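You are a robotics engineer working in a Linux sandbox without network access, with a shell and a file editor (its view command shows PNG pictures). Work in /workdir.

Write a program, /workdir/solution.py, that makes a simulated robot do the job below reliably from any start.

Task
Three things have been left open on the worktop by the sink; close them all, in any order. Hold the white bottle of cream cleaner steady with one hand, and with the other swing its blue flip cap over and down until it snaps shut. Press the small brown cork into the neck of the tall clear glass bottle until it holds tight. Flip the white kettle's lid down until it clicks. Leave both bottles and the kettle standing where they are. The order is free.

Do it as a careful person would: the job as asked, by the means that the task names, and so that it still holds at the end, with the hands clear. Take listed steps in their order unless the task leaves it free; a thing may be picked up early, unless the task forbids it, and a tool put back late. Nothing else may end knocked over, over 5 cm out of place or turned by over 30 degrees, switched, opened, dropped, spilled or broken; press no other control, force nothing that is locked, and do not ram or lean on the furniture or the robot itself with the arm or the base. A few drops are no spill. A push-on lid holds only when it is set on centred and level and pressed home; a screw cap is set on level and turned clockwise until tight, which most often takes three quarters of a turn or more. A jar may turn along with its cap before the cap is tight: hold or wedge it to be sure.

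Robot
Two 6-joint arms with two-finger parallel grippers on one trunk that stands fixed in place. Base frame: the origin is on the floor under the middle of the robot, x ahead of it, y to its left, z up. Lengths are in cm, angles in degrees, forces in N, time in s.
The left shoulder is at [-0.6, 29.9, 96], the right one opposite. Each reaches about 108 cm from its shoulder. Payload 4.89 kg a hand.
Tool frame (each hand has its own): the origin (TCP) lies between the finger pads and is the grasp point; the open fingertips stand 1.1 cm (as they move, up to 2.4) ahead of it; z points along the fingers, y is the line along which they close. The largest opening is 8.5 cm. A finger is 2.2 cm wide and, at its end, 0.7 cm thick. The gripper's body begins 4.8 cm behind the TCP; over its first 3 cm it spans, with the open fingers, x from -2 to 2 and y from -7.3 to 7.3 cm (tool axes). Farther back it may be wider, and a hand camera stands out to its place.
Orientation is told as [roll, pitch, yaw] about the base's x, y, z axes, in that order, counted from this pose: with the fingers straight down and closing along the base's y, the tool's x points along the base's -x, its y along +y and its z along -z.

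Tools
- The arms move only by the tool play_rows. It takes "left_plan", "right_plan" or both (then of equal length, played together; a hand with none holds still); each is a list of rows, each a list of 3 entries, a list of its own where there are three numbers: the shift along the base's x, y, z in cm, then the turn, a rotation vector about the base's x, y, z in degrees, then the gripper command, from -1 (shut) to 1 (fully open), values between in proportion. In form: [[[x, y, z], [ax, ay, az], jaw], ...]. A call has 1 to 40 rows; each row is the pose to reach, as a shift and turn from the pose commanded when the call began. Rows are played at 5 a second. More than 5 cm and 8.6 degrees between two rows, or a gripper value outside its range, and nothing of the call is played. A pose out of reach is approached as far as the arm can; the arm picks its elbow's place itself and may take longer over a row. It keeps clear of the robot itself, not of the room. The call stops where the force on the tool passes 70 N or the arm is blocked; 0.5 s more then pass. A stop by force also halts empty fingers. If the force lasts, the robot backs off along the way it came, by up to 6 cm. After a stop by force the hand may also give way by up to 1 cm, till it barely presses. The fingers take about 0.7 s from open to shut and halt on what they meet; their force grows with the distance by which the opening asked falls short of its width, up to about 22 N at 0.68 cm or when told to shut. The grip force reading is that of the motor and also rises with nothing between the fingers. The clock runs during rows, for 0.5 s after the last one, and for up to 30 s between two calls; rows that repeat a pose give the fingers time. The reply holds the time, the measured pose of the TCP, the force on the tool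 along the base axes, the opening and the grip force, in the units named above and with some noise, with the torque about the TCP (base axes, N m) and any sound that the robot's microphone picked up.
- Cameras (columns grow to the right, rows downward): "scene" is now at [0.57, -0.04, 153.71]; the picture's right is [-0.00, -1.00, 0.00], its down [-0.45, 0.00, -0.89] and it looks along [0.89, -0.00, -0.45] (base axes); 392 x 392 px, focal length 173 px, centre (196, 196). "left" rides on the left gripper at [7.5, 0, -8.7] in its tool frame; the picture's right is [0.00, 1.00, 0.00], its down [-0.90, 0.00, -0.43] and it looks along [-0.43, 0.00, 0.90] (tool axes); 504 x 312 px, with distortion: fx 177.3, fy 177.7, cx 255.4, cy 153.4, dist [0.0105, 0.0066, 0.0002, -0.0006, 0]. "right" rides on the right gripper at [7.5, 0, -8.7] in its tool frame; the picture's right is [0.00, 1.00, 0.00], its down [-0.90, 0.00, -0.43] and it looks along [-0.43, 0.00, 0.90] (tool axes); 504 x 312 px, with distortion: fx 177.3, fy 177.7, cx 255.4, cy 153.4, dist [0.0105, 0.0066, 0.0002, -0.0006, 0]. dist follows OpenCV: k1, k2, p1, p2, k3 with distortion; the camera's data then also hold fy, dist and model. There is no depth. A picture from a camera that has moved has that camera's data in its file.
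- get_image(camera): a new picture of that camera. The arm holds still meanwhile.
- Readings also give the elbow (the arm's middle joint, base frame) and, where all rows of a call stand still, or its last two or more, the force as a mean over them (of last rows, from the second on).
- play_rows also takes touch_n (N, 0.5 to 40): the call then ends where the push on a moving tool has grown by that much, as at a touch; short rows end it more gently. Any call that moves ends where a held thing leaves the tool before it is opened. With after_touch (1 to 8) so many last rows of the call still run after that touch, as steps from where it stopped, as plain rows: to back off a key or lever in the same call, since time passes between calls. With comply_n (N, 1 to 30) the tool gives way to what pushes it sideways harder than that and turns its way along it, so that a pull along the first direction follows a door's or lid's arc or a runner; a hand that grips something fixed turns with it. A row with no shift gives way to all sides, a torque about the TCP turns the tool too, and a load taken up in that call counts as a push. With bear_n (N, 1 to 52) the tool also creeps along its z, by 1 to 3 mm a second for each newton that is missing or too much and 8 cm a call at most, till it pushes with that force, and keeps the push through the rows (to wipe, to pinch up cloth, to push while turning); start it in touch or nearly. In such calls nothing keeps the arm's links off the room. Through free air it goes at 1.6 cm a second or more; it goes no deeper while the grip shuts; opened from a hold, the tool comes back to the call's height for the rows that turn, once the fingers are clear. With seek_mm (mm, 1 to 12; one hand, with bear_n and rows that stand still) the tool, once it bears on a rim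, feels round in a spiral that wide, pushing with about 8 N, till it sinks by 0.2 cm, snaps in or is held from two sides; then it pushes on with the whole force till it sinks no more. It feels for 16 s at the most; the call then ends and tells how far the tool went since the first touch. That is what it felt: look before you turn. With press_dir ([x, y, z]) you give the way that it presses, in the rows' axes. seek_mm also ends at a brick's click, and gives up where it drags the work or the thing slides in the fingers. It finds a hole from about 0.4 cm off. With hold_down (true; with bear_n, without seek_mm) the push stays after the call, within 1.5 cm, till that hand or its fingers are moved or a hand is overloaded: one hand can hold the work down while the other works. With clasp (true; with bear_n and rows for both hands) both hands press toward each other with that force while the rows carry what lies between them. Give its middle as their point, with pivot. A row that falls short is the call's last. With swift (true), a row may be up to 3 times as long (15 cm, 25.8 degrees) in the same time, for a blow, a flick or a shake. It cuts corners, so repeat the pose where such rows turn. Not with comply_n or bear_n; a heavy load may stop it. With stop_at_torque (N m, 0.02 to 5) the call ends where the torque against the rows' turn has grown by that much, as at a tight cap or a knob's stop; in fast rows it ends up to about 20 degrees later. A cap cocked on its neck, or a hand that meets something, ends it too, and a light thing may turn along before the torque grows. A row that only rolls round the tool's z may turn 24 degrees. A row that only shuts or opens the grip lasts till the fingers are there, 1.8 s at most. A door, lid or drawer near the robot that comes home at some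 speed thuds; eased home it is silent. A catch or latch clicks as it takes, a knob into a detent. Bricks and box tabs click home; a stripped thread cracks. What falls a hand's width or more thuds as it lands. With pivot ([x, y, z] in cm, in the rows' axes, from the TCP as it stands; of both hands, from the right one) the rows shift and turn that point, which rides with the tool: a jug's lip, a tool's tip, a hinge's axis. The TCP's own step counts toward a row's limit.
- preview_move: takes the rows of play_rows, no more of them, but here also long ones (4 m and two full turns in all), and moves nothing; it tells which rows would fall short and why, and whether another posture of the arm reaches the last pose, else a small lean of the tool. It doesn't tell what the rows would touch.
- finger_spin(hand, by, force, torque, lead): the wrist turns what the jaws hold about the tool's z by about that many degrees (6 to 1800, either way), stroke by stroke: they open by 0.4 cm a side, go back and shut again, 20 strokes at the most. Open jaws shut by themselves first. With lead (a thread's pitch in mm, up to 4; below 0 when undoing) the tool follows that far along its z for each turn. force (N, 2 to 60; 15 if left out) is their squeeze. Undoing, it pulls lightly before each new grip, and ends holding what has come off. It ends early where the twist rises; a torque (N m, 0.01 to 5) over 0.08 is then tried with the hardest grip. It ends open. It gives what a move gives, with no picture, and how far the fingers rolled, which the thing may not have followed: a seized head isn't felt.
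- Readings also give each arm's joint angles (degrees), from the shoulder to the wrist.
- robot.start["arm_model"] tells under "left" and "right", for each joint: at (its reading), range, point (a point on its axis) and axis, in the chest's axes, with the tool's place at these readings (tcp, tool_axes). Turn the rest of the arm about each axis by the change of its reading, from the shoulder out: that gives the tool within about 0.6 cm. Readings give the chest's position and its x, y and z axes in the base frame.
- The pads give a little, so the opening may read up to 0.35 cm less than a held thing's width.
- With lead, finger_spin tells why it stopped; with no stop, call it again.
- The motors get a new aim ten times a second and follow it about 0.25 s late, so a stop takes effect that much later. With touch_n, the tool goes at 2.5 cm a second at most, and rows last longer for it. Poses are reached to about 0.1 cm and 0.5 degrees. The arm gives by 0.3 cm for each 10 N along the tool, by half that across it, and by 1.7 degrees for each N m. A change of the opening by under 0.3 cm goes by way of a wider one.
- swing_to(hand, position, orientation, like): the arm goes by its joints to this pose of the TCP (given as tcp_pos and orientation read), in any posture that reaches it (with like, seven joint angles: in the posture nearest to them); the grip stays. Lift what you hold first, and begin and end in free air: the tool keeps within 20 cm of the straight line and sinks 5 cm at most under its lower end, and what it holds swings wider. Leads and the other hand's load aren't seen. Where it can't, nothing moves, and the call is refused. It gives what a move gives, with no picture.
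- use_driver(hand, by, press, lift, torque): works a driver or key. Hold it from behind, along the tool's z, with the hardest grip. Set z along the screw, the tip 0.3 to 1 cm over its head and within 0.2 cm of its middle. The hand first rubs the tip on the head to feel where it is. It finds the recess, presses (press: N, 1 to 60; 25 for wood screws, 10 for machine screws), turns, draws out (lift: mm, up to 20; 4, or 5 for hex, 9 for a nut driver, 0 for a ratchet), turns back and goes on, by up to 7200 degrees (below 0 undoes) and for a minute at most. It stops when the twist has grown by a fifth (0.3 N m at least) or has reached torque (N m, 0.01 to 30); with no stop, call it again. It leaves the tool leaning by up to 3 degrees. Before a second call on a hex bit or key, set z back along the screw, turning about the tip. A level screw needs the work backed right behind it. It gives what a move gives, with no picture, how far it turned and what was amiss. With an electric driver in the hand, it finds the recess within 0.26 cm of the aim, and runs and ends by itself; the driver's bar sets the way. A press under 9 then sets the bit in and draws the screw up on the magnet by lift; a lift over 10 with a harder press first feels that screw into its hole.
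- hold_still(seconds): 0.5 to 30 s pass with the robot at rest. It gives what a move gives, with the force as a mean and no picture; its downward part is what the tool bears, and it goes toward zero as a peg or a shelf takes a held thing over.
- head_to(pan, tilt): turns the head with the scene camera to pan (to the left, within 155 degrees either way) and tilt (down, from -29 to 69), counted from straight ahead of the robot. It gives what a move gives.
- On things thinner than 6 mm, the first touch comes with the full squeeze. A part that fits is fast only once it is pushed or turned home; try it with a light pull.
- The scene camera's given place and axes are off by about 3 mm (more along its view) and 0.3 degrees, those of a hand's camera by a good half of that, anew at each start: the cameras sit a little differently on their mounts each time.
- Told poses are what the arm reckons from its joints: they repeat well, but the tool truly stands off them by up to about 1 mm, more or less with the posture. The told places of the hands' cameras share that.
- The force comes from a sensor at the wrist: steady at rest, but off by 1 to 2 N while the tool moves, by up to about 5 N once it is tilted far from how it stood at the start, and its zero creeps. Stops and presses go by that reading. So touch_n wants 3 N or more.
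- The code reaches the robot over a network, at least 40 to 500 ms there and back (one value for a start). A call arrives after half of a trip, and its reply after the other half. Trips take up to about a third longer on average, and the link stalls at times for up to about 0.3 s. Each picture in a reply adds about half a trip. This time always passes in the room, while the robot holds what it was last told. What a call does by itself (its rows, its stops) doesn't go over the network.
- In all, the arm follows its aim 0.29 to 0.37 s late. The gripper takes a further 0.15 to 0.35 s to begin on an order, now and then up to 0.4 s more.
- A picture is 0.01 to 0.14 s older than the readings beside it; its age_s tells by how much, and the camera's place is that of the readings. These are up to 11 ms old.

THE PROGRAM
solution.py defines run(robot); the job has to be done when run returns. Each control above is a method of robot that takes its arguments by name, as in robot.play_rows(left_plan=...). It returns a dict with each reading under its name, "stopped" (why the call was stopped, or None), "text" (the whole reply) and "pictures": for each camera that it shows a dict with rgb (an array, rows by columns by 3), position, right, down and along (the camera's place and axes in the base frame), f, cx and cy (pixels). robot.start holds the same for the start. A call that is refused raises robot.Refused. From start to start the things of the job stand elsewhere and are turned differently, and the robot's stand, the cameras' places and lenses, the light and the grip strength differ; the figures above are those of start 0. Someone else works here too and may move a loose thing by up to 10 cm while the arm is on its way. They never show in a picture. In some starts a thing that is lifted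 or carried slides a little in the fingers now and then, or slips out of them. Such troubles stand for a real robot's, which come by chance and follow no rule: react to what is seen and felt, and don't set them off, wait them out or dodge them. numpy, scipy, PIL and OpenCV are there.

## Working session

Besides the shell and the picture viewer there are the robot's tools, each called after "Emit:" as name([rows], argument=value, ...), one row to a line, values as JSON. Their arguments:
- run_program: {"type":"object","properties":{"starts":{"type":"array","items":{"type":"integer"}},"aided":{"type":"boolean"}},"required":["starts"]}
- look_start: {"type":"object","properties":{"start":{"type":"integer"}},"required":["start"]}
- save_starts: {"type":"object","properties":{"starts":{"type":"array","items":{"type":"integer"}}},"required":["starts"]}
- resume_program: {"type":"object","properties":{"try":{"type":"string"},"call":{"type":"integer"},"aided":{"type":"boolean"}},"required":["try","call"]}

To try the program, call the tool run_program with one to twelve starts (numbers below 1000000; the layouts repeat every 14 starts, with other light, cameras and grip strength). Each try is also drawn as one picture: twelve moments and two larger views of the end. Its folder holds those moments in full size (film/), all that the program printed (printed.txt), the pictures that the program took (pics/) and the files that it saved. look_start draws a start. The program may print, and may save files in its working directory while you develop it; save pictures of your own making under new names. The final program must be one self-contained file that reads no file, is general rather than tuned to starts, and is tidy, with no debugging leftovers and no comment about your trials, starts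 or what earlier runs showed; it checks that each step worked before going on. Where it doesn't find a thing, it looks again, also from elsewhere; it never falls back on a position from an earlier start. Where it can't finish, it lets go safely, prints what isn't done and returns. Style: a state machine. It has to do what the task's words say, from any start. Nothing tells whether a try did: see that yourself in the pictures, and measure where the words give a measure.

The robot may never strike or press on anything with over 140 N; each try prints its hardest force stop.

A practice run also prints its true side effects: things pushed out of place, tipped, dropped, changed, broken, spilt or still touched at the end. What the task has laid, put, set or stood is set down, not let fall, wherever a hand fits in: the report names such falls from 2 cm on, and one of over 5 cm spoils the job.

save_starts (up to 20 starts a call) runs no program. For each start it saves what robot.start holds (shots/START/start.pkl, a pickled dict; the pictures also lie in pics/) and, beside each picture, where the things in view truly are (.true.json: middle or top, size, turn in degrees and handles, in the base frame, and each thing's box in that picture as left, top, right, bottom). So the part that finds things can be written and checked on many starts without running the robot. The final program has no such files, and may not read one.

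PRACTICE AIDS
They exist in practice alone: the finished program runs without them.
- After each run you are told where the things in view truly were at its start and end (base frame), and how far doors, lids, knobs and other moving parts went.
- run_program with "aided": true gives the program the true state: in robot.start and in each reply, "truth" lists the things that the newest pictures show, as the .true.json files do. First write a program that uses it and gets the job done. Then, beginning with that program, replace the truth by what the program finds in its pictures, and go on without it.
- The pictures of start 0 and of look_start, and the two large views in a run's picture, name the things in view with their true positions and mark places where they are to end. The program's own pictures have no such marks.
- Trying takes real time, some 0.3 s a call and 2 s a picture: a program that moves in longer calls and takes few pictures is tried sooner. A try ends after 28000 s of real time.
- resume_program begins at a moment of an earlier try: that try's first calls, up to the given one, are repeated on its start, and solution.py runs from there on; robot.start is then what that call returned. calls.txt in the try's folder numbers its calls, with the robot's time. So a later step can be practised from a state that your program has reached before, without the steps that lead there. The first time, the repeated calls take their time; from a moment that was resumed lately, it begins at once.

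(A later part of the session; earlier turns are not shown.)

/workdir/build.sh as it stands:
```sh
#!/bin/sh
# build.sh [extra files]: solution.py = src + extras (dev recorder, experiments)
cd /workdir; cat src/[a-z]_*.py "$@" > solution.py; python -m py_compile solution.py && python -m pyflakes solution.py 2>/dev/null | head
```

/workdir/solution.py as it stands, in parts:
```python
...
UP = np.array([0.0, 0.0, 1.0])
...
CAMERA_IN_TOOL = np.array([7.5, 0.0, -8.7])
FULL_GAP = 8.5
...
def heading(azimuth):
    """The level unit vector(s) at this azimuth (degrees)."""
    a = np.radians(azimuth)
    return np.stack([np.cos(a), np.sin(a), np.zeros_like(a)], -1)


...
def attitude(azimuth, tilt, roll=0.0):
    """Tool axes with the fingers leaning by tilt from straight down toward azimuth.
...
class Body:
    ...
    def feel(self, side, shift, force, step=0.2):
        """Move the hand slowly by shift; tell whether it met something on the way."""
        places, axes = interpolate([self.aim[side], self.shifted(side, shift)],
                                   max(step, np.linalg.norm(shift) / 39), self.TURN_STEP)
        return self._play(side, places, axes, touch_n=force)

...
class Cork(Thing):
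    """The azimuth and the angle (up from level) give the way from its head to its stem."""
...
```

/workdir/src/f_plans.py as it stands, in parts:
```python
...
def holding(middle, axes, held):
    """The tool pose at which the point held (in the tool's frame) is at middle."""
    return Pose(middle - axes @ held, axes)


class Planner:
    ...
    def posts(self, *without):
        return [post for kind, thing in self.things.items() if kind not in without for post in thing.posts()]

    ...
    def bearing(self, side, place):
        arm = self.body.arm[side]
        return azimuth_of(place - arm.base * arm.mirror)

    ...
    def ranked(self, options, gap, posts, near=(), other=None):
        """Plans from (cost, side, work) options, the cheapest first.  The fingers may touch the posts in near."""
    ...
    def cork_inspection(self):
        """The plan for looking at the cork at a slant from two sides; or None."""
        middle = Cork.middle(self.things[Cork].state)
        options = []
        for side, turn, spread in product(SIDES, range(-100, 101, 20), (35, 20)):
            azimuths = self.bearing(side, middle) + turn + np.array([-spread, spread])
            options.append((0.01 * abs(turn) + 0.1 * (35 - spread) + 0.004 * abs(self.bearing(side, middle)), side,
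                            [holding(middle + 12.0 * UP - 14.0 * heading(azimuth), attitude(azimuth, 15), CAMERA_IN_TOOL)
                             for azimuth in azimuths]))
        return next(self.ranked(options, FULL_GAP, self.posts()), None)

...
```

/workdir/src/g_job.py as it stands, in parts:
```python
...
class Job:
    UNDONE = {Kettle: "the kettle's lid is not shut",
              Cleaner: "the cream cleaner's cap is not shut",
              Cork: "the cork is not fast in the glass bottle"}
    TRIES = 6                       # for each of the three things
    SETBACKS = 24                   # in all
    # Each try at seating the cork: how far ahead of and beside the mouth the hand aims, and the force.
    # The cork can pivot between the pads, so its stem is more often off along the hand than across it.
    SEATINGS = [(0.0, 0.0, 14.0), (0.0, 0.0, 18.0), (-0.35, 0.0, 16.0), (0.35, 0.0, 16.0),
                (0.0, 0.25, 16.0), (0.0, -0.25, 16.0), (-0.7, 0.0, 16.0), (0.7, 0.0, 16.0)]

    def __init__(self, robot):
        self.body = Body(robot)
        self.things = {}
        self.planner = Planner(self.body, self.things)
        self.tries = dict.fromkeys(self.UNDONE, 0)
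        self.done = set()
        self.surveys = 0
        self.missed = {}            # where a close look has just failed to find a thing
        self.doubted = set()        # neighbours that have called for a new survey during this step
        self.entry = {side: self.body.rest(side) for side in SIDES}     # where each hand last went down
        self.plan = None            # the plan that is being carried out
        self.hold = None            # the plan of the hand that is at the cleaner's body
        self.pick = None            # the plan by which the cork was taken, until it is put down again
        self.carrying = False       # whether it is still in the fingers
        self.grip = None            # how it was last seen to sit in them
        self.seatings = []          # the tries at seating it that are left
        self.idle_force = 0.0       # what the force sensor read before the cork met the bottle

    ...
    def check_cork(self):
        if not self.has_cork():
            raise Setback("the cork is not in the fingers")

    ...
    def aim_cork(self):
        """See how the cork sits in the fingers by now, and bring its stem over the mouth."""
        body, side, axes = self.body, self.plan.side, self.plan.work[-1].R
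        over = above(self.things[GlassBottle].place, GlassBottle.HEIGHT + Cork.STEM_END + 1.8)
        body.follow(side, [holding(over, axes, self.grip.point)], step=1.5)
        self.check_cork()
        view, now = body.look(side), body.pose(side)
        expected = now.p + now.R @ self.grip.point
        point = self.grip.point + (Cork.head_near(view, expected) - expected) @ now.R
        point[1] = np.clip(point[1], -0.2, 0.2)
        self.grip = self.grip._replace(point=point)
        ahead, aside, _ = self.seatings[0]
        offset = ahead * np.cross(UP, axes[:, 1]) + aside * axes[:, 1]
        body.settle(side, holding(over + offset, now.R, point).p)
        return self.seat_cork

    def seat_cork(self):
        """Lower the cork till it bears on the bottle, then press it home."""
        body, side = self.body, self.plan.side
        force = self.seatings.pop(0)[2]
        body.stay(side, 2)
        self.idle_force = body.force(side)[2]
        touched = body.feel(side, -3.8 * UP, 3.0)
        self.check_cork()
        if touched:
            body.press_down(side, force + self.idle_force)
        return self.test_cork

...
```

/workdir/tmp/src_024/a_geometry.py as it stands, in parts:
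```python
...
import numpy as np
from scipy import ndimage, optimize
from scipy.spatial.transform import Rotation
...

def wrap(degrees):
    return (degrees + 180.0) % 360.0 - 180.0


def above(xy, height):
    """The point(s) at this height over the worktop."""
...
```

```bash
cd /workdir && cat tools/sum.py && python tools/sum.py runs/030_start* runs/029_start*; tail -40 runs/030_start1/log.txt | cut -c1-220
```

```text
import sys,re,glob
for r in sys.argv[1:]:
    L=open(r+'/log.txt').read().split('\n'); out=r.split('/')[-1]
    for i,l in enumerate(L):
        if 'head_near' in l: out+=' F'+l.split('head_near')[1].strip().replace('  ',' ')
        m=re.search(r"seat_cork . n\d+ \{'touch_n.*?\[([-\d.]+), ([-\d.]+), ([-\d.]+)\] err \[ *\S+ +\S+ +([-\d.]+) *\].*gap (\S+) (\S+)",l)
        if m: out+=' depth %.2f gap %s grip %s'%(2.0-float(m[4]),m[5],m[6])
        if 'seat_cork' in l and 'bear_n' in l: out+=' snap' if 'snap' in l else ' NOSNAP'
        if 'centred' in l: c=l.split(']')[1].split()[0]; out+=' c'+c
        if 'lid_up' in l: out+=' lid'+l.split()[1]
        if 'snap_cap' in l and 'touch_n' in l: out+=' cap'+(' click' if 'click' in l else ' -')
        if 'pop' in l or 'thud' in l: out+=' POP/THUD'
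    sc={}
    for l in L:
        m=re.search(r'refit (\w+) .*\] (\S+) d(\S+)',l)
        if m: sc.setdefault(m[1][:2],[]).append(float(m[2]))
    print(out,' min',{k:min(v) for k,v in sc.items()})
030_start0 lid-0.06 lid0.22 cap click lid0.10 lid0.18 c7.45 F[0.13 0.2 0. ] depth 0.54 gap 2.28 grip 21.7 snap  min {'Ke': 0.09, 'Cl': 0.08, 'Co': 0.05, 'Gl': 0.05}
030_start1 lid-0.07 lid0.20 cap click lid0.13 lid0.27 c4.12 c3.90 F[0.38 0.33 0. ] depth -0.73 gap 2.28 grip 26.6 NOSNAP c3.94 F[ 0.04 -0.  0. ] depth 0.38 gap 2.28 grip 27.0 snap  min {'Ke': -0.05, 'Cl': 0.02, 'Gl': 0.13, 'Co': 0.02}
030_start7 lid-0.01 lid0.16 cap click lid0.18 lid0.28 c6.13 F[0.1 0.09 0. ] depth 0.67 gap 2.28 grip 36.6 snap  min {'Ke': 0.34, 'Cl': 0.02, 'Gl': 0.1, 'Co': 0.02}
030_start9 lid0.08 lid0.15 cap click lid0.18 lid0.12 c10.45 F[0.2 0.04 0. ] depth 0.83 gap 2.28 grip 22.1 snap  min {'Ke': -0.05, 'Cl': 0.02, 'Co': 0.04, 'Gl': 0.07}
029_start11 lid-0.06 cap click lid0.24 cap - c4.16 c3.43 F[0.07 0.1 0. ] depth 1.24 gap 2.28 grip 41.4 snap  min {'Ke': 0.44, 'Cl': 0.43, 'Gl': 0.64, 'Co': 0.85}
029_start2 lid0.04 cap click lid0.09 cap - c4.74 c4.78 F[0.03 0.06 0. ] depth 1.24 gap 2.28 grip 34.9 snap  min {'Ke': 0.41, 'Cl': 0.3, 'Co': 0.85, 'Gl': 0.71}
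029_start5 lid-0.12 cap click lid0.16 cap - c6.37 c9.11 F[-0.12 -0.13 0. ] depth 1.08 gap 2.29 grip 30.8 snap  min {'Ke': 0.44, 'Cl': 0.42, 'Gl': 0.7, 'Co': 0.82}
 287.4 aim_cork l n2  [68.05, 13.64, 131.09] err [-0.04  0.02  0.04] F [-0.1  0.5  0.2] gap 2.28 26.6  
look v40 left aim_cork
   head_near [0.38 0.33 0.  ]
 289.3 aim_cork l n1  [67.75, 13.35, 130.99] err [-0.    0.06 -0.02] F [0.2 1.2 0.3] gap 2.28 26.9  
 290.6 aim_cork l n1  [67.66, 13.25, 131.09] err [-0.05 -0.    0.03] F [-0.3  0.8  0.9] gap 2.28 27.2  
 291.8 aim_cork l n1  [67.77, 13.33, 131.07] err [0.01 0.02 0.05] F [0.  0.7 0.5] gap 2.28 26.6  
 293.2 seat_cork l n2  [67.77, 13.34, 131.07] err [0.01 0.03 0.05] F [0.03 0.94 0.63] gap 2.28 26.3  
 295.8 seat_cork l n19 {'touch_n': 3.0} [67.71, 13.36, 129.95] err [-0.05  0.05  2.73] F [-0.4  1.   0.5] gap 2.28 26.6  stopped in row 8 (left hand): the force on the tool changed by as much as was asked; the commanded 
 298.2 seat_cork l n7 {'bear_n': 14.6} [67.58, 13.33, 128.61] err [-0.13 -0.03 -1.34] F [-0.2   0.36  7.01] gap 2.28 26.5  
 300.0 test_cork l n3  [67.65, 13.3, 128.63] err [ 0.07 -0.03 -0.43] F [-0.21  0.18  6.37] gap 2.28 26.9  
 301.8 test_cork l n3  [67.69, 13.29, 128.64] err [ 0.04 -0.01 -0.14] F [-0.34  0.5   4.57] gap 2.28 26.5  
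 303.4 test_cork l n3  [67.68, 13.29, 128.66] err [ 0.03 -0.01 -0.27] F [-0.15  0.38  1.87] gap 2.28 26.5  
 305.1 test_cork l n3  [67.65, 13.28, 128.83] err [-0.03 -0.01  0.02] F [-0.08  0.59  2.3 ] gap 2.28 27.0  
 306.9 test_cork l n3  [67.74, 13.28, 128.92] err [ 0.06 -0.01 -0.04] F [-0.12  0.65  0.56] gap 2.28 26.1  
 308.5 test_cork l n3  [67.72, 13.26, 129.04] err [ 0.04 -0.03 -0.07] F [-0.05  0.9   0.4 ] gap 2.28 26.7  
 310.1 test_cork l n3  [67.71, 13.27, 129.28] err [ 0.03 -0.02  0.02] F [0.03 0.8  0.59] gap 2.28 26.1  
 311.8 test_cork l n3  [67.73, 13.27, 131.72] err [ 0.05 -0.02 -0.04] F [ 0.3  0.5 -0.4] gap 2.28 26.7  
 313.3 test_cork l n2  [65.36, 12.84, 131.72] err [ 0.06 -0.01 -0.  ] F [0.  0.1 0.3] gap 2.28 26.9  
look v41 left find_mouth
   refit GlassBottle [68.76 14.  ] 0.71 d0.20
   centred [68.85 13.86] 3.94 cam [ 68.91  13.9  142.61]
 315.4 aim_cork l n2  [67.7, 13.38, 131.0] err [-0.    0.04 -0.05] F [0.2 0.4 1. ] gap 2.28 26.5  
look v42 left aim_cork
   head_near [ 0.04 -0.    0.  ]
 317.3 aim_cork l n1  [67.72, 13.38, 131.08] err [ 0.06  0.08 -0.02] F [-0.1  0.8  0.5] gap 2.28 27.3  
 318.5 aim_cork l n1  [67.72, 13.31, 131.08] err [0.12 0.05 0.02] F [0.1 1.3 0.3] gap 2.28 26.6  
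 319.8 aim_cork l n1  [67.61, 13.27, 130.98] err [ 0.07 -0.02 -0.05] F [0.3 1.  0.6] gap 2.28 26.4  
 321.3 seat_cork l n2  [67.62, 13.26, 130.97] err [ 0.08 -0.03 -0.06] F [0.38 0.96 0.53] gap 2.28 26.7  
 324.9 seat_cork l n19 {'touch_n': 3.0} [67.56, 13.27, 128.85] err [ 0.02 -0.02  1.62] F [0.  0.7 1.6] gap 2.28 27.0  stopped in row 14 (left hand): the force on the tool changed by as much as was asked; the commanded po
 327.4 seat_cork l n7 {'bear_n': 18.5} [67.44, 13.27, 128.62] err [-0.12  0.   -0.23] F [ 0.58  0.09 14.83] gap 2.28 27.2 snap 
 329.1 test_cork l n3  [67.5, 13.26, 128.64] err [ 0.06 -0.01 -0.43] F [0.79 0.16 9.99] gap 2.28 26.5  
 330.9 test_cork l n3  [67.52, 13.3, 128.63] err [ 0.02  0.04 -0.16] F [-0.05 -0.19  6.28] gap 2.28 26.8  
 332.5 test_cork l n3  [67.58, 13.29, 128.61] err [ 0.06 -0.01 -0.17] F [-0.26  0.25  4.32] gap 2.28 26.5  
 334.2 test_cork l n3  [67.58, 13.29, 128.62] err [ 0.    0.   -0.14] F [0.05 0.38 1.3 ] gap 2.28 26.9  
 336.0 test_cork l n3  [67.6, 13.3, 128.62] err [ 0.02  0.01 -0.29] F [-0.01  0.46 -1.97] gap 2.28 26.9  
 337.4 test_cork l n2  [67.58, 13.29, 128.61] err [-0.02 -0.01  0.19] F [0.2 0.4 2.7] gap 2.28 27.1  
 339.6 release_cork l n3  [67.57, 13.29, 128.55] err [-0.01  0.   -0.06] F [0.09 0.62 1.21] gap 4.96 0.1  
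 341.2 release_cork l n2  [67.56, 13.29, 131.53] err [-0.02  0.   -0.08] F [-0.1  0.8  0.1] gap 4.96 0.0  
 346.8 finish l n22  [35.69, 52.27, 140.23] err [ 0.03  0.   -0.06] F [-0.6  0.7  0. ] gap 4.96 0.0  
 348.0 finish l n1  [33.98, 52.03, 140.47] err [-0.02  0.03 -0.03] F [-0.5  0.2 -0.2] gap 4.96 0.1  
```

```bash
cd /workdir; (cat exp/fault.py; echo "MODES=['gone corkonly']") > tmp/f.py; ./build.sh exp/rec.py tmp/f.py
```

```text
(no output)
```

Emit:
run_program(starts=[3,6,10], aided=true)

```text
start 3: the program ran to its end; ended at 227 s after 128 calls; force stops 0; side effects: none; picture: runs/031_start3/film.png
truly, at the start (base frame, cm): cream cleaner middle [53.3, 2.2, 100.3], turned -93.0 degrees; cream cleaner flip lid middle [57.2, 2.0, 111.4], turned to 150.0 degrees (shut 0.0, open 150.0); tall glass bottle middle [69.3, 40.0, 107.5], turned -100.0 degrees; kettle lid middle [63.8, -38.7, 121.4], turned to 81.9 degrees (shut 0.0, open 82.0)
truly, at the end (base frame, cm): cream cleaner middle [53.3, 2.2, 100.3], turned -93.0 degrees; cream cleaner flip lid middle [57.2, 2.0, 111.4], turned to 150.0 degrees (shut 0.0, open 150.0); tall glass bottle middle [69.2, 39.6, 107.5], turned -101.0 degrees; kettle lid middle [63.8, -38.7, 121.4], turned to 81.9 degrees (shut 0.0, open 82.0); tall bottle's cork middle [69.2, 39.6, 125.4], turned -85.0 degrees
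truly, parts that move: cream cleaner flip lid turns from 0 (shut) to 150 (open) degrees: 150 at the start, 150 to 150 on the way, 150 at the end; kettle lid turns from 0 (shut) to 82 (open) degrees: 81.9 at the start, 81.9 to 81.9 on the way, 81.9 at the end; kettle switch turns from 0 (shut) to 14 (open) degrees: -0 at the start, -0 to -0 on the way, -0 at the end; toaster lever slides from 0 (shut) to 58 (open) mm: -0 at the start, -0 to -0 on the way, -0 at the end; front left hotplate knob turns from 0 (shut) to 220 (open) degrees: 0 at the start, 0 to 0 on the way, 0 at the end; toaster cancel button slides from 0 (shut) to 4 (open) mm: -0 at the start, -0 to -0 on the way, -0 at the end; browning dial turns from 0 (shut) to 270 (open) degrees: 0 at the start, 0 to 0 on the way, 0 at the end
mode gone corkonly
Setback in sight_cork: the cork is not where it was
Setback in sight_cork: the cork is not where it was
Setback in sight_cork: the cork is not where it was
Setback in sight_cork: the cork is not where it was
Setback in sight_cork: the cork is not where it was
Not done: the cork is not fast in the glass bottle

start 6: the program ran to its end; ended at 281 s after 129 calls; force stops 0; side effects: none; picture: runs/031_start6/film.png
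truly, at the start (base frame, cm): cream cleaner middle [50.7, 4.0, 100.3], turned -116.0 degrees; cream cleaner flip lid middle [54.2, 2.2, 111.4], turned to 150.0 degrees (shut 0.0, open 150.0); tall glass bottle middle [61.4, -0.8, 107.5], turned 105.0 degrees; kettle lid middle [63.8, -43.7, 121.4], turned to 81.9 degrees (shut 0.0, open 82.0)
truly, at the end (base frame, cm): cream cleaner middle [50.7, 4.0, 100.3], turned -116.0 degrees; cream cleaner flip lid middle [54.2, 2.2, 111.4], turned to 150.0 degrees (shut 0.0, open 150.0); tall glass bottle middle [61.6, -0.7, 107.5], turned 105.0 degrees; kettle lid middle [63.8, -43.7, 121.4], turned to 81.9 degrees (shut 0.0, open 82.0)
truly, parts that move: cream cleaner flip lid turns from 0 (shut) to 150 (open) degrees: 150 at the start, 150 to 150 on the way, 150 at the end; kettle lid turns from 0 (shut) to 82 (open) degrees: 81.9 at the start, 81.9 to 81.9 on the way, 81.9 at the end; toaster lever slides from 0 (shut) to 58 (open) mm: -0 at the start, -0 to -0 on the way, -0 at the end; browning dial turns from 0 (shut) to 270 (open) degrees: 0 at the start, 0 to 0 on the way, 0 at the end; kettle switch turns from 0 (shut) to 14 (open) degrees: -0 at the start, -0 to -0 on the way, -0 at the end; toaster cancel button slides from 0 (shut) to 4 (open) mm: -0 at the start, -0 to -0 on the way, -0 at the end
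mode gone corkonly
Setback in inspect_cork: the cork is not where it was
Setback in sight_cork: the cork is not where it was
Setback in sight_cork: the cork is not where it was
Setback in sight_cork: the cork is not where it was
Setback in sight_cork: the cork is not where it was
Not done: the cork is not fast in the glass bottle

start 10: the program ran to its end; ended at 242 s after 126 calls; force stops 0; side effects: none; picture: runs/031_start10/film.png
truly, at the start (base frame, cm): cream cleaner middle [59.1, -13.3, 100.3], turned 169.0 degrees; cream cleaner flip lid middle [58.3, -17.2, 111.4], turned to 150.0 degrees (shut 0.0, open 150.0); tall glass bottle middle [66.2, 17.4, 107.5], turned 173.0 degrees; kettle lid middle [58.8, -43.7, 121.4], turned to 81.9 degrees (shut 0.0, open 82.0)
truly, at the end (base frame, cm): cream cleaner middle [59.1, -13.3, 100.3], turned 169.0 degrees; cream cleaner flip lid middle [58.3, -17.2, 111.4], turned to 150.0 degrees (shut 0.0, open 150.0); tall glass bottle middle [66.2, 17.4, 107.5], turned 174.0 degrees; kettle lid middle [58.8, -43.7, 121.4], turned to 81.9 degrees (shut 0.0, open 82.0)
truly, parts that move: cream cleaner flip lid turns from 0 (shut) to 150 (open) degrees: 150 at the start, 150 to 150 on the way, 150 at the end; kettle lid turns from 0 (shut) to 82 (open) degrees: 81.9 at the start, 81.9 to 81.9 on the way, 81.9 at the end; toaster lever slides from 0 (shut) to 58 (open) mm: -0 at the start, -0 to -0 on the way, -0 at the end; kettle switch turns from 0 (shut) to 14 (open) degrees: -0 at the start, -0 to -0 on the way, -0 at the end; browning dial turns from 0 (shut) to 270 (open) degrees: 0 at the start, 0 to 0 on the way, 0 at the end; toaster cancel button slides from 0 (shut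) to 4 (open) mm: -0 at the start, -0 to -0 on the way, -0 at the end
mode gone corkonly
Setback in sight_cork: the cork is not where it was
Setback in sight_cork: the cork is not where it was
Setback in sight_cork: the cork is not where it was
Setback in sight_cork: the cork is not where it was
Setback in sight_cork: the cork is not where it was
Not done: the cork is not fast in the glass bottle
```

```bash
cd /workdir && for s in 3 6 10; do echo == $s; grep -E "take_stock|refit Cork|examine" runs/031_start$s/log.txt | sed -E 's/.*(Cork\[[^]]*\] [0-9.]+).*/survey \1/' | cut -c1-120; done; grep -h "refit Cork" runs/02[2-4]_*/log.txt runs/019_*/log.txt | awk '{print $(NF-1)}' | sort -n | head -20 | tr '\n' ' '
```

```text
== 3
survey Cork[ 56.97  34.73   0.   -90.  ] 0.84
   refit Cork [ 56.99  34.73   0.   -90.  ] 0.82 d0.02
   refit Cork [ 57.06  35.14   0.   -90.  ] 0.88 d0.42
survey Cork[ 79.88  -1.31 282.5    0.  ] 0.54
   refit Cork [ 79.73  -2.77 311.25   0.  ] 0.21 d1.47
survey Cork[ 50.61 -60.97 166.25   0.  ] 0.48
   refit Cork [ 50.11 -61.37 163.75   0.  ] 0.31 d0.64
survey Cork[55.43 60.14 -3.12  0.  ] 0.45
   refit Cork [57.12 60.78 -3.12  0.  ] 0.58 d1.80
survey Cork[ 74.79 -61.12 172.5    0.  ] 0.36
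   refit Cork [ 74.44 -61.37 168.75   0.  ] 0.37 d0.43
survey Cork[ 50.56 -61.03 165.62   0.  ] 0.47
   refit Cork [ 50.41 -61.48 168.12   0.  ] 0.32 d0.47
survey Cork[ 50.54 -60.96 168.12   0.  ] 0.48
== 6
survey Cork[ 56.96  29.75   0.   -90.  ] 0.86
   refit Cork [ 56.91  29.73   0.   -90.  ] 0.81 d0.06
   refit Cork [ 57.06  29.9    0.   -90.  ] 0.86 d0.23
survey Cork[55.12 55.64  5.62  0.  ] 0.38
   refit Cork [56.43 56.11 -8.12  0.  ] 0.47 d1.39
   examine [ 55.02  57.33 163.75   0.  ] 0.28
   refit Cork [ 55.14  57.27 169.38   0.  ] 0.27 d0.13
survey Cork[ 65.76 -63.46  96.25   0.  ] 0.24
   refit Cork [ 68.05 -62.62 125.62   0.  ] 0.20 d2.44
survey Cork[ 53.47   2.42 106.88   0.  ] 0.44
   refit Cork [ 54.01   4.74 156.25   0.  ] 0.33 d2.39
survey Cork[ 67.96 -52.39 301.25   0.  ] 0.35
   refit Cork [ 68.04 -52.33 322.5    0.  ] 0.24 d0.09
survey Cork[ 66.01 -52.78   0.   -90.  ] 0.33
   refit Cork [ 64.9  -52.34   0.   -90.  ] 0.06 d1.19
survey Cork[ 54.81  56.82 112.5    0.  ] 0.48
== 10
survey Cork[ 52.02  29.81   0.   -90.  ] 0.80
   refit Cork [ 51.76  29.73   0.   -90.  ] 0.85 d0.27
   refit Cork [ 52.11  29.71   0.   -90.  ] 0.87 d0.36
survey Cork[74.41 55.77  5.62  0.  ] 0.54
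   refit Cork [76.62 56.11  6.88  0.  ] 0.55 d2.24
survey Cork[ 65.43  -7.68   0.   -90.  ] 0.29
   refit Cork [ 63.74  -7.61   0.   -90.  ] 0.19 d1.69
survey Cork[ 61.53 -50.96 125.     0.  ] 0.40
   refit Cork [ 62.94 -52.98 101.88   0.  ] 0.23 d2.47
survey Cork[68.15 55.65  3.12  0.  ] 0.51
   refit Cork [66.13 55.28 17.5   0.  ] 0.29 d2.06
survey Cork[51.06 56.21  5.    0.  ] 0.38
   refit Cork [53.03 55.93  6.88  0.  ] 0.33 d1.99
survey Cork[ 61.   -50.56   0.   -90.  ] 0.42
0.48 0.54 0.54 0.55 0.55 0.56 0.57 0.57 0.57 0.59 0.59 0.60 0.62 0.63 0.63 0.63 0.64 0.64 0.65 0.66 
```

```bash
cd /workdir; ls runs/030_start1 | grep -v pkl; tail -22 runs/030_start1/calls.txt | cut -c1-260; ./build.sh; awk 'length>120' solution.py; python -m pyflakes solution.py; python -m pycodestyle --max-line-length=120 solution.py 2>&1 | head
```

```text
calls.txt
film
film.png
log.txt
pics
printed.txt
solution.py
137 310.1 s play_rows
138 311.8 s play_rows
139 313.3 s play_rows
140 313.7 s get_image
141 315.4 s play_rows
142 315.9 s get_image
143 317.3 s play_rows
144 318.5 s play_rows
145 319.8 s play_rows
146 321.3 s play_rows
147 324.9 s play_rows
148 327.4 s play_rows
149 329.1 s play_rows
150 330.9 s play_rows
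151 332.5 s play_rows
152 334.2 s play_rows
153 336.0 s play_rows
154 337.4 s play_rows
155 339.6 s play_rows
156 341.2 s play_rows
157 346.8 s play_rows
158 348.0 s play_rows
                            [holding(middle + 12.0 * UP - 14.0 * heading(azimuth), attitude(azimuth, 15), CAMERA_IN_TOOL)
python3.13: No module named pycodestyle
python3.13: No module named pyflakes
```

```bash
cd /workdir && python tools/sum.py runs/019_* runs/02[2-9]_* runs/03*_* 2>/dev/null | grep -oE "^[0-9]+_start[0-9]+|depth [-0-9.]+|grip [0-9.]+|NOSNAP| snap" | tr '\n' ' ' | sed -E 's/ ([0-9]+_start)/\n\1/g' | cut -c1-200; grep -h "seat_cork.*bear_n" runs/019_*/log.txt runs/024_*/log.txt | sed -E 's/.*bear_n.: ([0-9.]+).*F \[(.*)\] gap.*/\1 \2/' | awk '{printf "%s/%s  ", $NF,$1}'
```

```text
019_start104 depth 1.23 grip 30.7  snap
019_start105
019_start106 depth 0.98 grip 39.1  snap
019_start107 depth 1.29 grip 43.7  snap
019_start108 depth 1.11 grip 25.2  snap
019_start109 depth 0.54 grip 35.4  snap
019_start110 depth 1.24 grip 39.3  snap
019_start111 depth 0.89 grip 35.3  snap
019_start112 depth 1.25 grip 29.1  snap
019_start113 depth 1.20 grip 24.0  snap
022_start10 depth 0.80 grip 26.2  snap
022_start13
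022_start22 depth 1.21 grip 35.6 NOSNAP depth 1.25 grip 35.4 NOSNAP depth 1.00 grip 35.8  snap
022_start24 depth 0.85 grip 35.7 NOSNAP
022_start8 depth 0.56 grip 35.8 NOSNAP depth -0.28 grip 35.4 NOSNAP depth 0.69 grip 35.4  snap
022_start9 depth 1.06 grip 21.6  snap
023_start10 depth 0.89 grip 26.0  snap
023_start22 depth 0.84 grip 35.8  snap
023_start24 depth 0.58 grip 35.3  snap
023_start8 depth 0.52 grip 35.8  snap
024_start114 depth 1.29 grip 28.9 NOSNAP
024_start115 depth 1.33 grip 39.4  snap
024_start116 depth 1.23 grip 41.4  snap
024_start117 depth 1.15 grip 36.8  snap
024_start118 depth 1.27 grip 25.7  snap
024_start119 depth 1.18 grip 31.1  snap
024_start120 depth 1.13 grip 34.8  snap
024_start121 depth 1.20 grip 25.5  snap
024_start122 depth 1.25 grip 37.0  snap
024_start123 depth 1.27 grip 30.3  snap
024_start124 depth 1.25 grip 31.3  snap
024_start125 depth 0.90 grip 24.1  snap 
11.3/13.6  10.65/13.2  10.78/12.2  10.61/12.4  9.65/11.0  9.95/12.2  11.67/13.8  13.16/15.6  11.18/13.0  11.46/12.3  11.08/13.9  11.1/12.4  11.42/14.0  11.05/12.3  12.39/13.7  12.43/14.8  13./15.1  10.78/12.1  10.74/12.6  12.42/14.3  12.66/15.3  
```

```bash
cd /workdir && grep -E "seat_cork|test_cork|release_cork" runs/024_start114/log.txt | cut -c1-230; echo; grep -E "seat_cork|test_cork|release_cork" runs/019_start109/log.txt | cut -c1-230
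```

```text
 124.0 seat_cork l n2  [60.67, 24.0, 130.9] err [0.01 0.05 0.01] F [ 0.03 -0.41 -1.73] gap 2.32 28.9  
 128.2 seat_cork l n19 {'touch_n': 3.0} [60.68, 23.99, 127.8] err [0.02 0.04 0.71] F [ 0.6 -0.3 -4.3] gap 2.27 28.9 snap stopped in row 18 (left hand): the force on the tool changed by as much as was asked; the commanded pose now 
 130.4 seat_cork l n7 {'bear_n': 12.3} [60.6, 23.97, 127.78] err [-0.08 -0.02 -0.02] F [ 1.03 -1.32 11.46] gap 2.27 28.6  
 131.8 test_cork l n3  [60.65, 24.01, 127.78] err [-0.03  0.02 -0.47] F [ 0.74 -1.41  2.78] gap 2.27 29.6  
 133.2 test_cork l n3  [60.68, 24.0, 127.77] err [ 0.03 -0.01 -0.16] F [ 0.66 -1.24 -1.1 ] gap 2.27 28.7  
 134.6 test_cork l n3  [60.7, 23.98, 127.79] err [ 0.02 -0.02 -0.13] F [ 0.92 -0.55 -4.99] gap 2.27 28.9  
 135.8 test_cork l n2  [60.67, 23.99, 127.79] err [-0.01 -0.01  0.07] F [ 0.4 -0.7  0.3] gap 2.27 28.7  
 137.8 release_cork l n3  [60.68, 23.99, 127.7] err [ 0.   -0.01 -0.02] F [ 0.54 -0.54 -1.55] gap 5.05 0.0  
 138.9 release_cork l n2  [60.67, 23.99, 130.66] err [-0.01 -0.01 -0.06] F [ 0.4 -0.7 -2.6] gap 5.05 0.2  

 118.7 seat_cork l n2  [49.4, 10.09, 131.02] err [ 0.07 -0.04  0.01] F [-2.47 -1.56 -2.02] gap 2.28 35.7  
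 122.3 seat_cork l n19 {'touch_n': 3.0} [49.36, 10.1, 128.67] err [ 0.03 -0.03  1.46] F [-2.8 -1.4 -1.2] gap 2.28 35.4  stopped in row 15 (left hand): the force on the tool changed by as much as was asked; the commanded pose now l
 124.5 seat_cork l n7 {'bear_n': 11.0} [49.35, 10.17, 128.51] err [-0.01  0.07 -0.16] F [-2.78 -0.98  9.65] gap 2.28 35.8 snap 
 126.0 test_cork l n3  [49.35, 10.12, 128.52] err [ 0.   -0.05 -0.44] F [-2.9  -1.04  2.02] gap 2.28 35.7  
 127.4 test_cork l n3  [49.35, 10.13, 128.52] err [ 0.    0.01 -0.15] F [-3.11 -1.73 -1.02] gap 2.28 36.4  
 128.8 test_cork l n3  [49.39, 10.1, 128.62] err [ 0.04 -0.03 -0.05] F [-3.18 -2.   -5.01] gap 2.28 35.4  
 130.1 test_cork l n2  [49.41, 10.12, 128.52] err [ 0.06 -0.01  0.05] F [-3.1 -1.4 -2.1] gap 2.28 35.3  
 132.1 release_cork l n3  [49.41, 10.13, 128.52] err [0.06 0.   0.05] F [-2.98 -1.63 -2.15] gap 5.04 0.2  
 133.4 release_cork l n2  [49.36, 10.1, 131.49] err [ 0.01 -0.03  0.02] F [-2.8 -2.1 -1.7] gap 5.04 0.1  
```

```bash
cd /workdir && python - <<'EOF'
p='src/g_job.py'; s=open(p).read()
s=s.replace('''        touched = body.feel(side, -3.8 * UP, 3.0)
        self.check_cork()
''','''        mouth = body.aim[side].p[2] - self.HOVER
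        for _ in range(2):          # a stop above the mouth may be no more than the sensor's noise
            touched = body.feel(side, (mouth - 2.0 - body.aim[side].p[2]) * UP, 3.0)
            self.check_cork()
            if body.aim[side].p[2] < mouth:
                break
''')
s=s.replace("GlassBottle.HEIGHT + Cork.STEM_END + 1.8)","GlassBottle.HEIGHT + Cork.STEM_END + self.HOVER)")
s=s.replace('''    SETBACKS = 24                   # in all
''','''    SETBACKS = 24                   # in all
    HOVER = 1.8                     # height of the cork's stem over the mouth while it is aimed
''')
open(p,'w').write(s)
p='src/f_plans.py'; s=open(p).read()
old=s[s.index("            azimuths = self.bearing(side, middle) + turn + np.array([-spread, spread])"):s.index("        return next(self.ranked(options, FULL_GAP, self.posts()), None)")]
new='''            bearing = self.bearing(side, middle)
            work = [holding(middle + 12.0 * UP - 14.0 * heading(azimuth), attitude(azimuth, 15), CAMERA_IN_TOOL)
                    for azimuth in (bearing + turn - spread, bearing + turn + spread)]
            options.append((0.01 * abs(turn) + 0.1 * (35 - spread) + 0.004 * abs(bearing), side, work))
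'''
s=s.replace(old,new)
open(p,'w').write(s)
EOF
cat > tools/unused.py <<'EOF'
import ast,re,collections
s=open('/workdir/solution.py').read(); t=ast.parse(s)
W=collections.Counter(re.findall(r'[A-Za-z_]\w*',re.sub(r'""".*?"""|#.*','',s,flags=0)))
for n in ast.walk(t):
    names=[]
    if isinstance(n,(ast.FunctionDef,ast.ClassDef)): names=[n.name]
    elif isinstance(n,(ast.Import,ast.ImportFrom)): names=[a.asname or a.name for a in n.names]
    elif isinstance(n,ast.Name) and isinstance(n.ctx,ast.Store): names=[n.id]
    elif isinstance(n,ast.Attribute) and isinstance(n.ctx,ast.Store): names=[n.attr]
    for x in names:
        if W[x]<2 and x not in('run','__init__'): print('unused',x,n.lineno)
for f in ast.walk(t):
    if isinstance(f,ast.FunctionDef):
        st={n.id for n in ast.walk(f) if isinstance(n,ast.Name) and isinstance(n.ctx,ast.Store)}|{a.arg for a in f.args.args}
        ld={n.id for n in ast.walk(f) if isinstance(n,ast.Name) and isinstance(n.ctx,ast.Load)}
        for x in st-ld-{'_','self','cls'}: print('local',f.name,x)
print([ (i+1,len(l)) for i,l in enumerate(s.split('\n')) if len(l)>120])
EOF
./build.sh; python tools/unused.py; tail -c 100 solution.py | od -c | tail -3
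```

```text
unused optimize 13
unused wrap 44
local updated views
[]
0000120               J   o   b   (   r   o   b   o   t   )   .   r   u
0000140   n   (   )  \n
0000144
```

```bash
cd /workdir && python - <<'EOF'
p='src/a_geometry.py'; s=open(p).read()
s=s.replace("from scipy import ndimage, optimize","from scipy import ndimage")
s=s.replace('''def wrap(degrees):
    return (degrees + 180.0) % 360.0 - 180.0


''','')
open(p,'w').write(s)
EOF
cat >> tools/dev.py <<'EOF'
from scipy import optimize
def wrap(d): return (d+180.)%360.-180.
EOF
./build.sh; python tools/unused.py; grep -n "wrap(" exp/rec.py | head -3; ./build.sh exp/rec.py
```

```text
local updated views
[]
26:def _wrap(cls,name,show,static=False):
32:    _wrap(_k,'refit',lambda r,s,v:(type(s).__name__,r.state,'%.2f'%r.score,'d%.2f'%r.distance(s)))
33:_wrap(GlassBottle,'centred',lambda r,s,v:(r.state,'%.2f'%r.score,'cam',v.origin))
```

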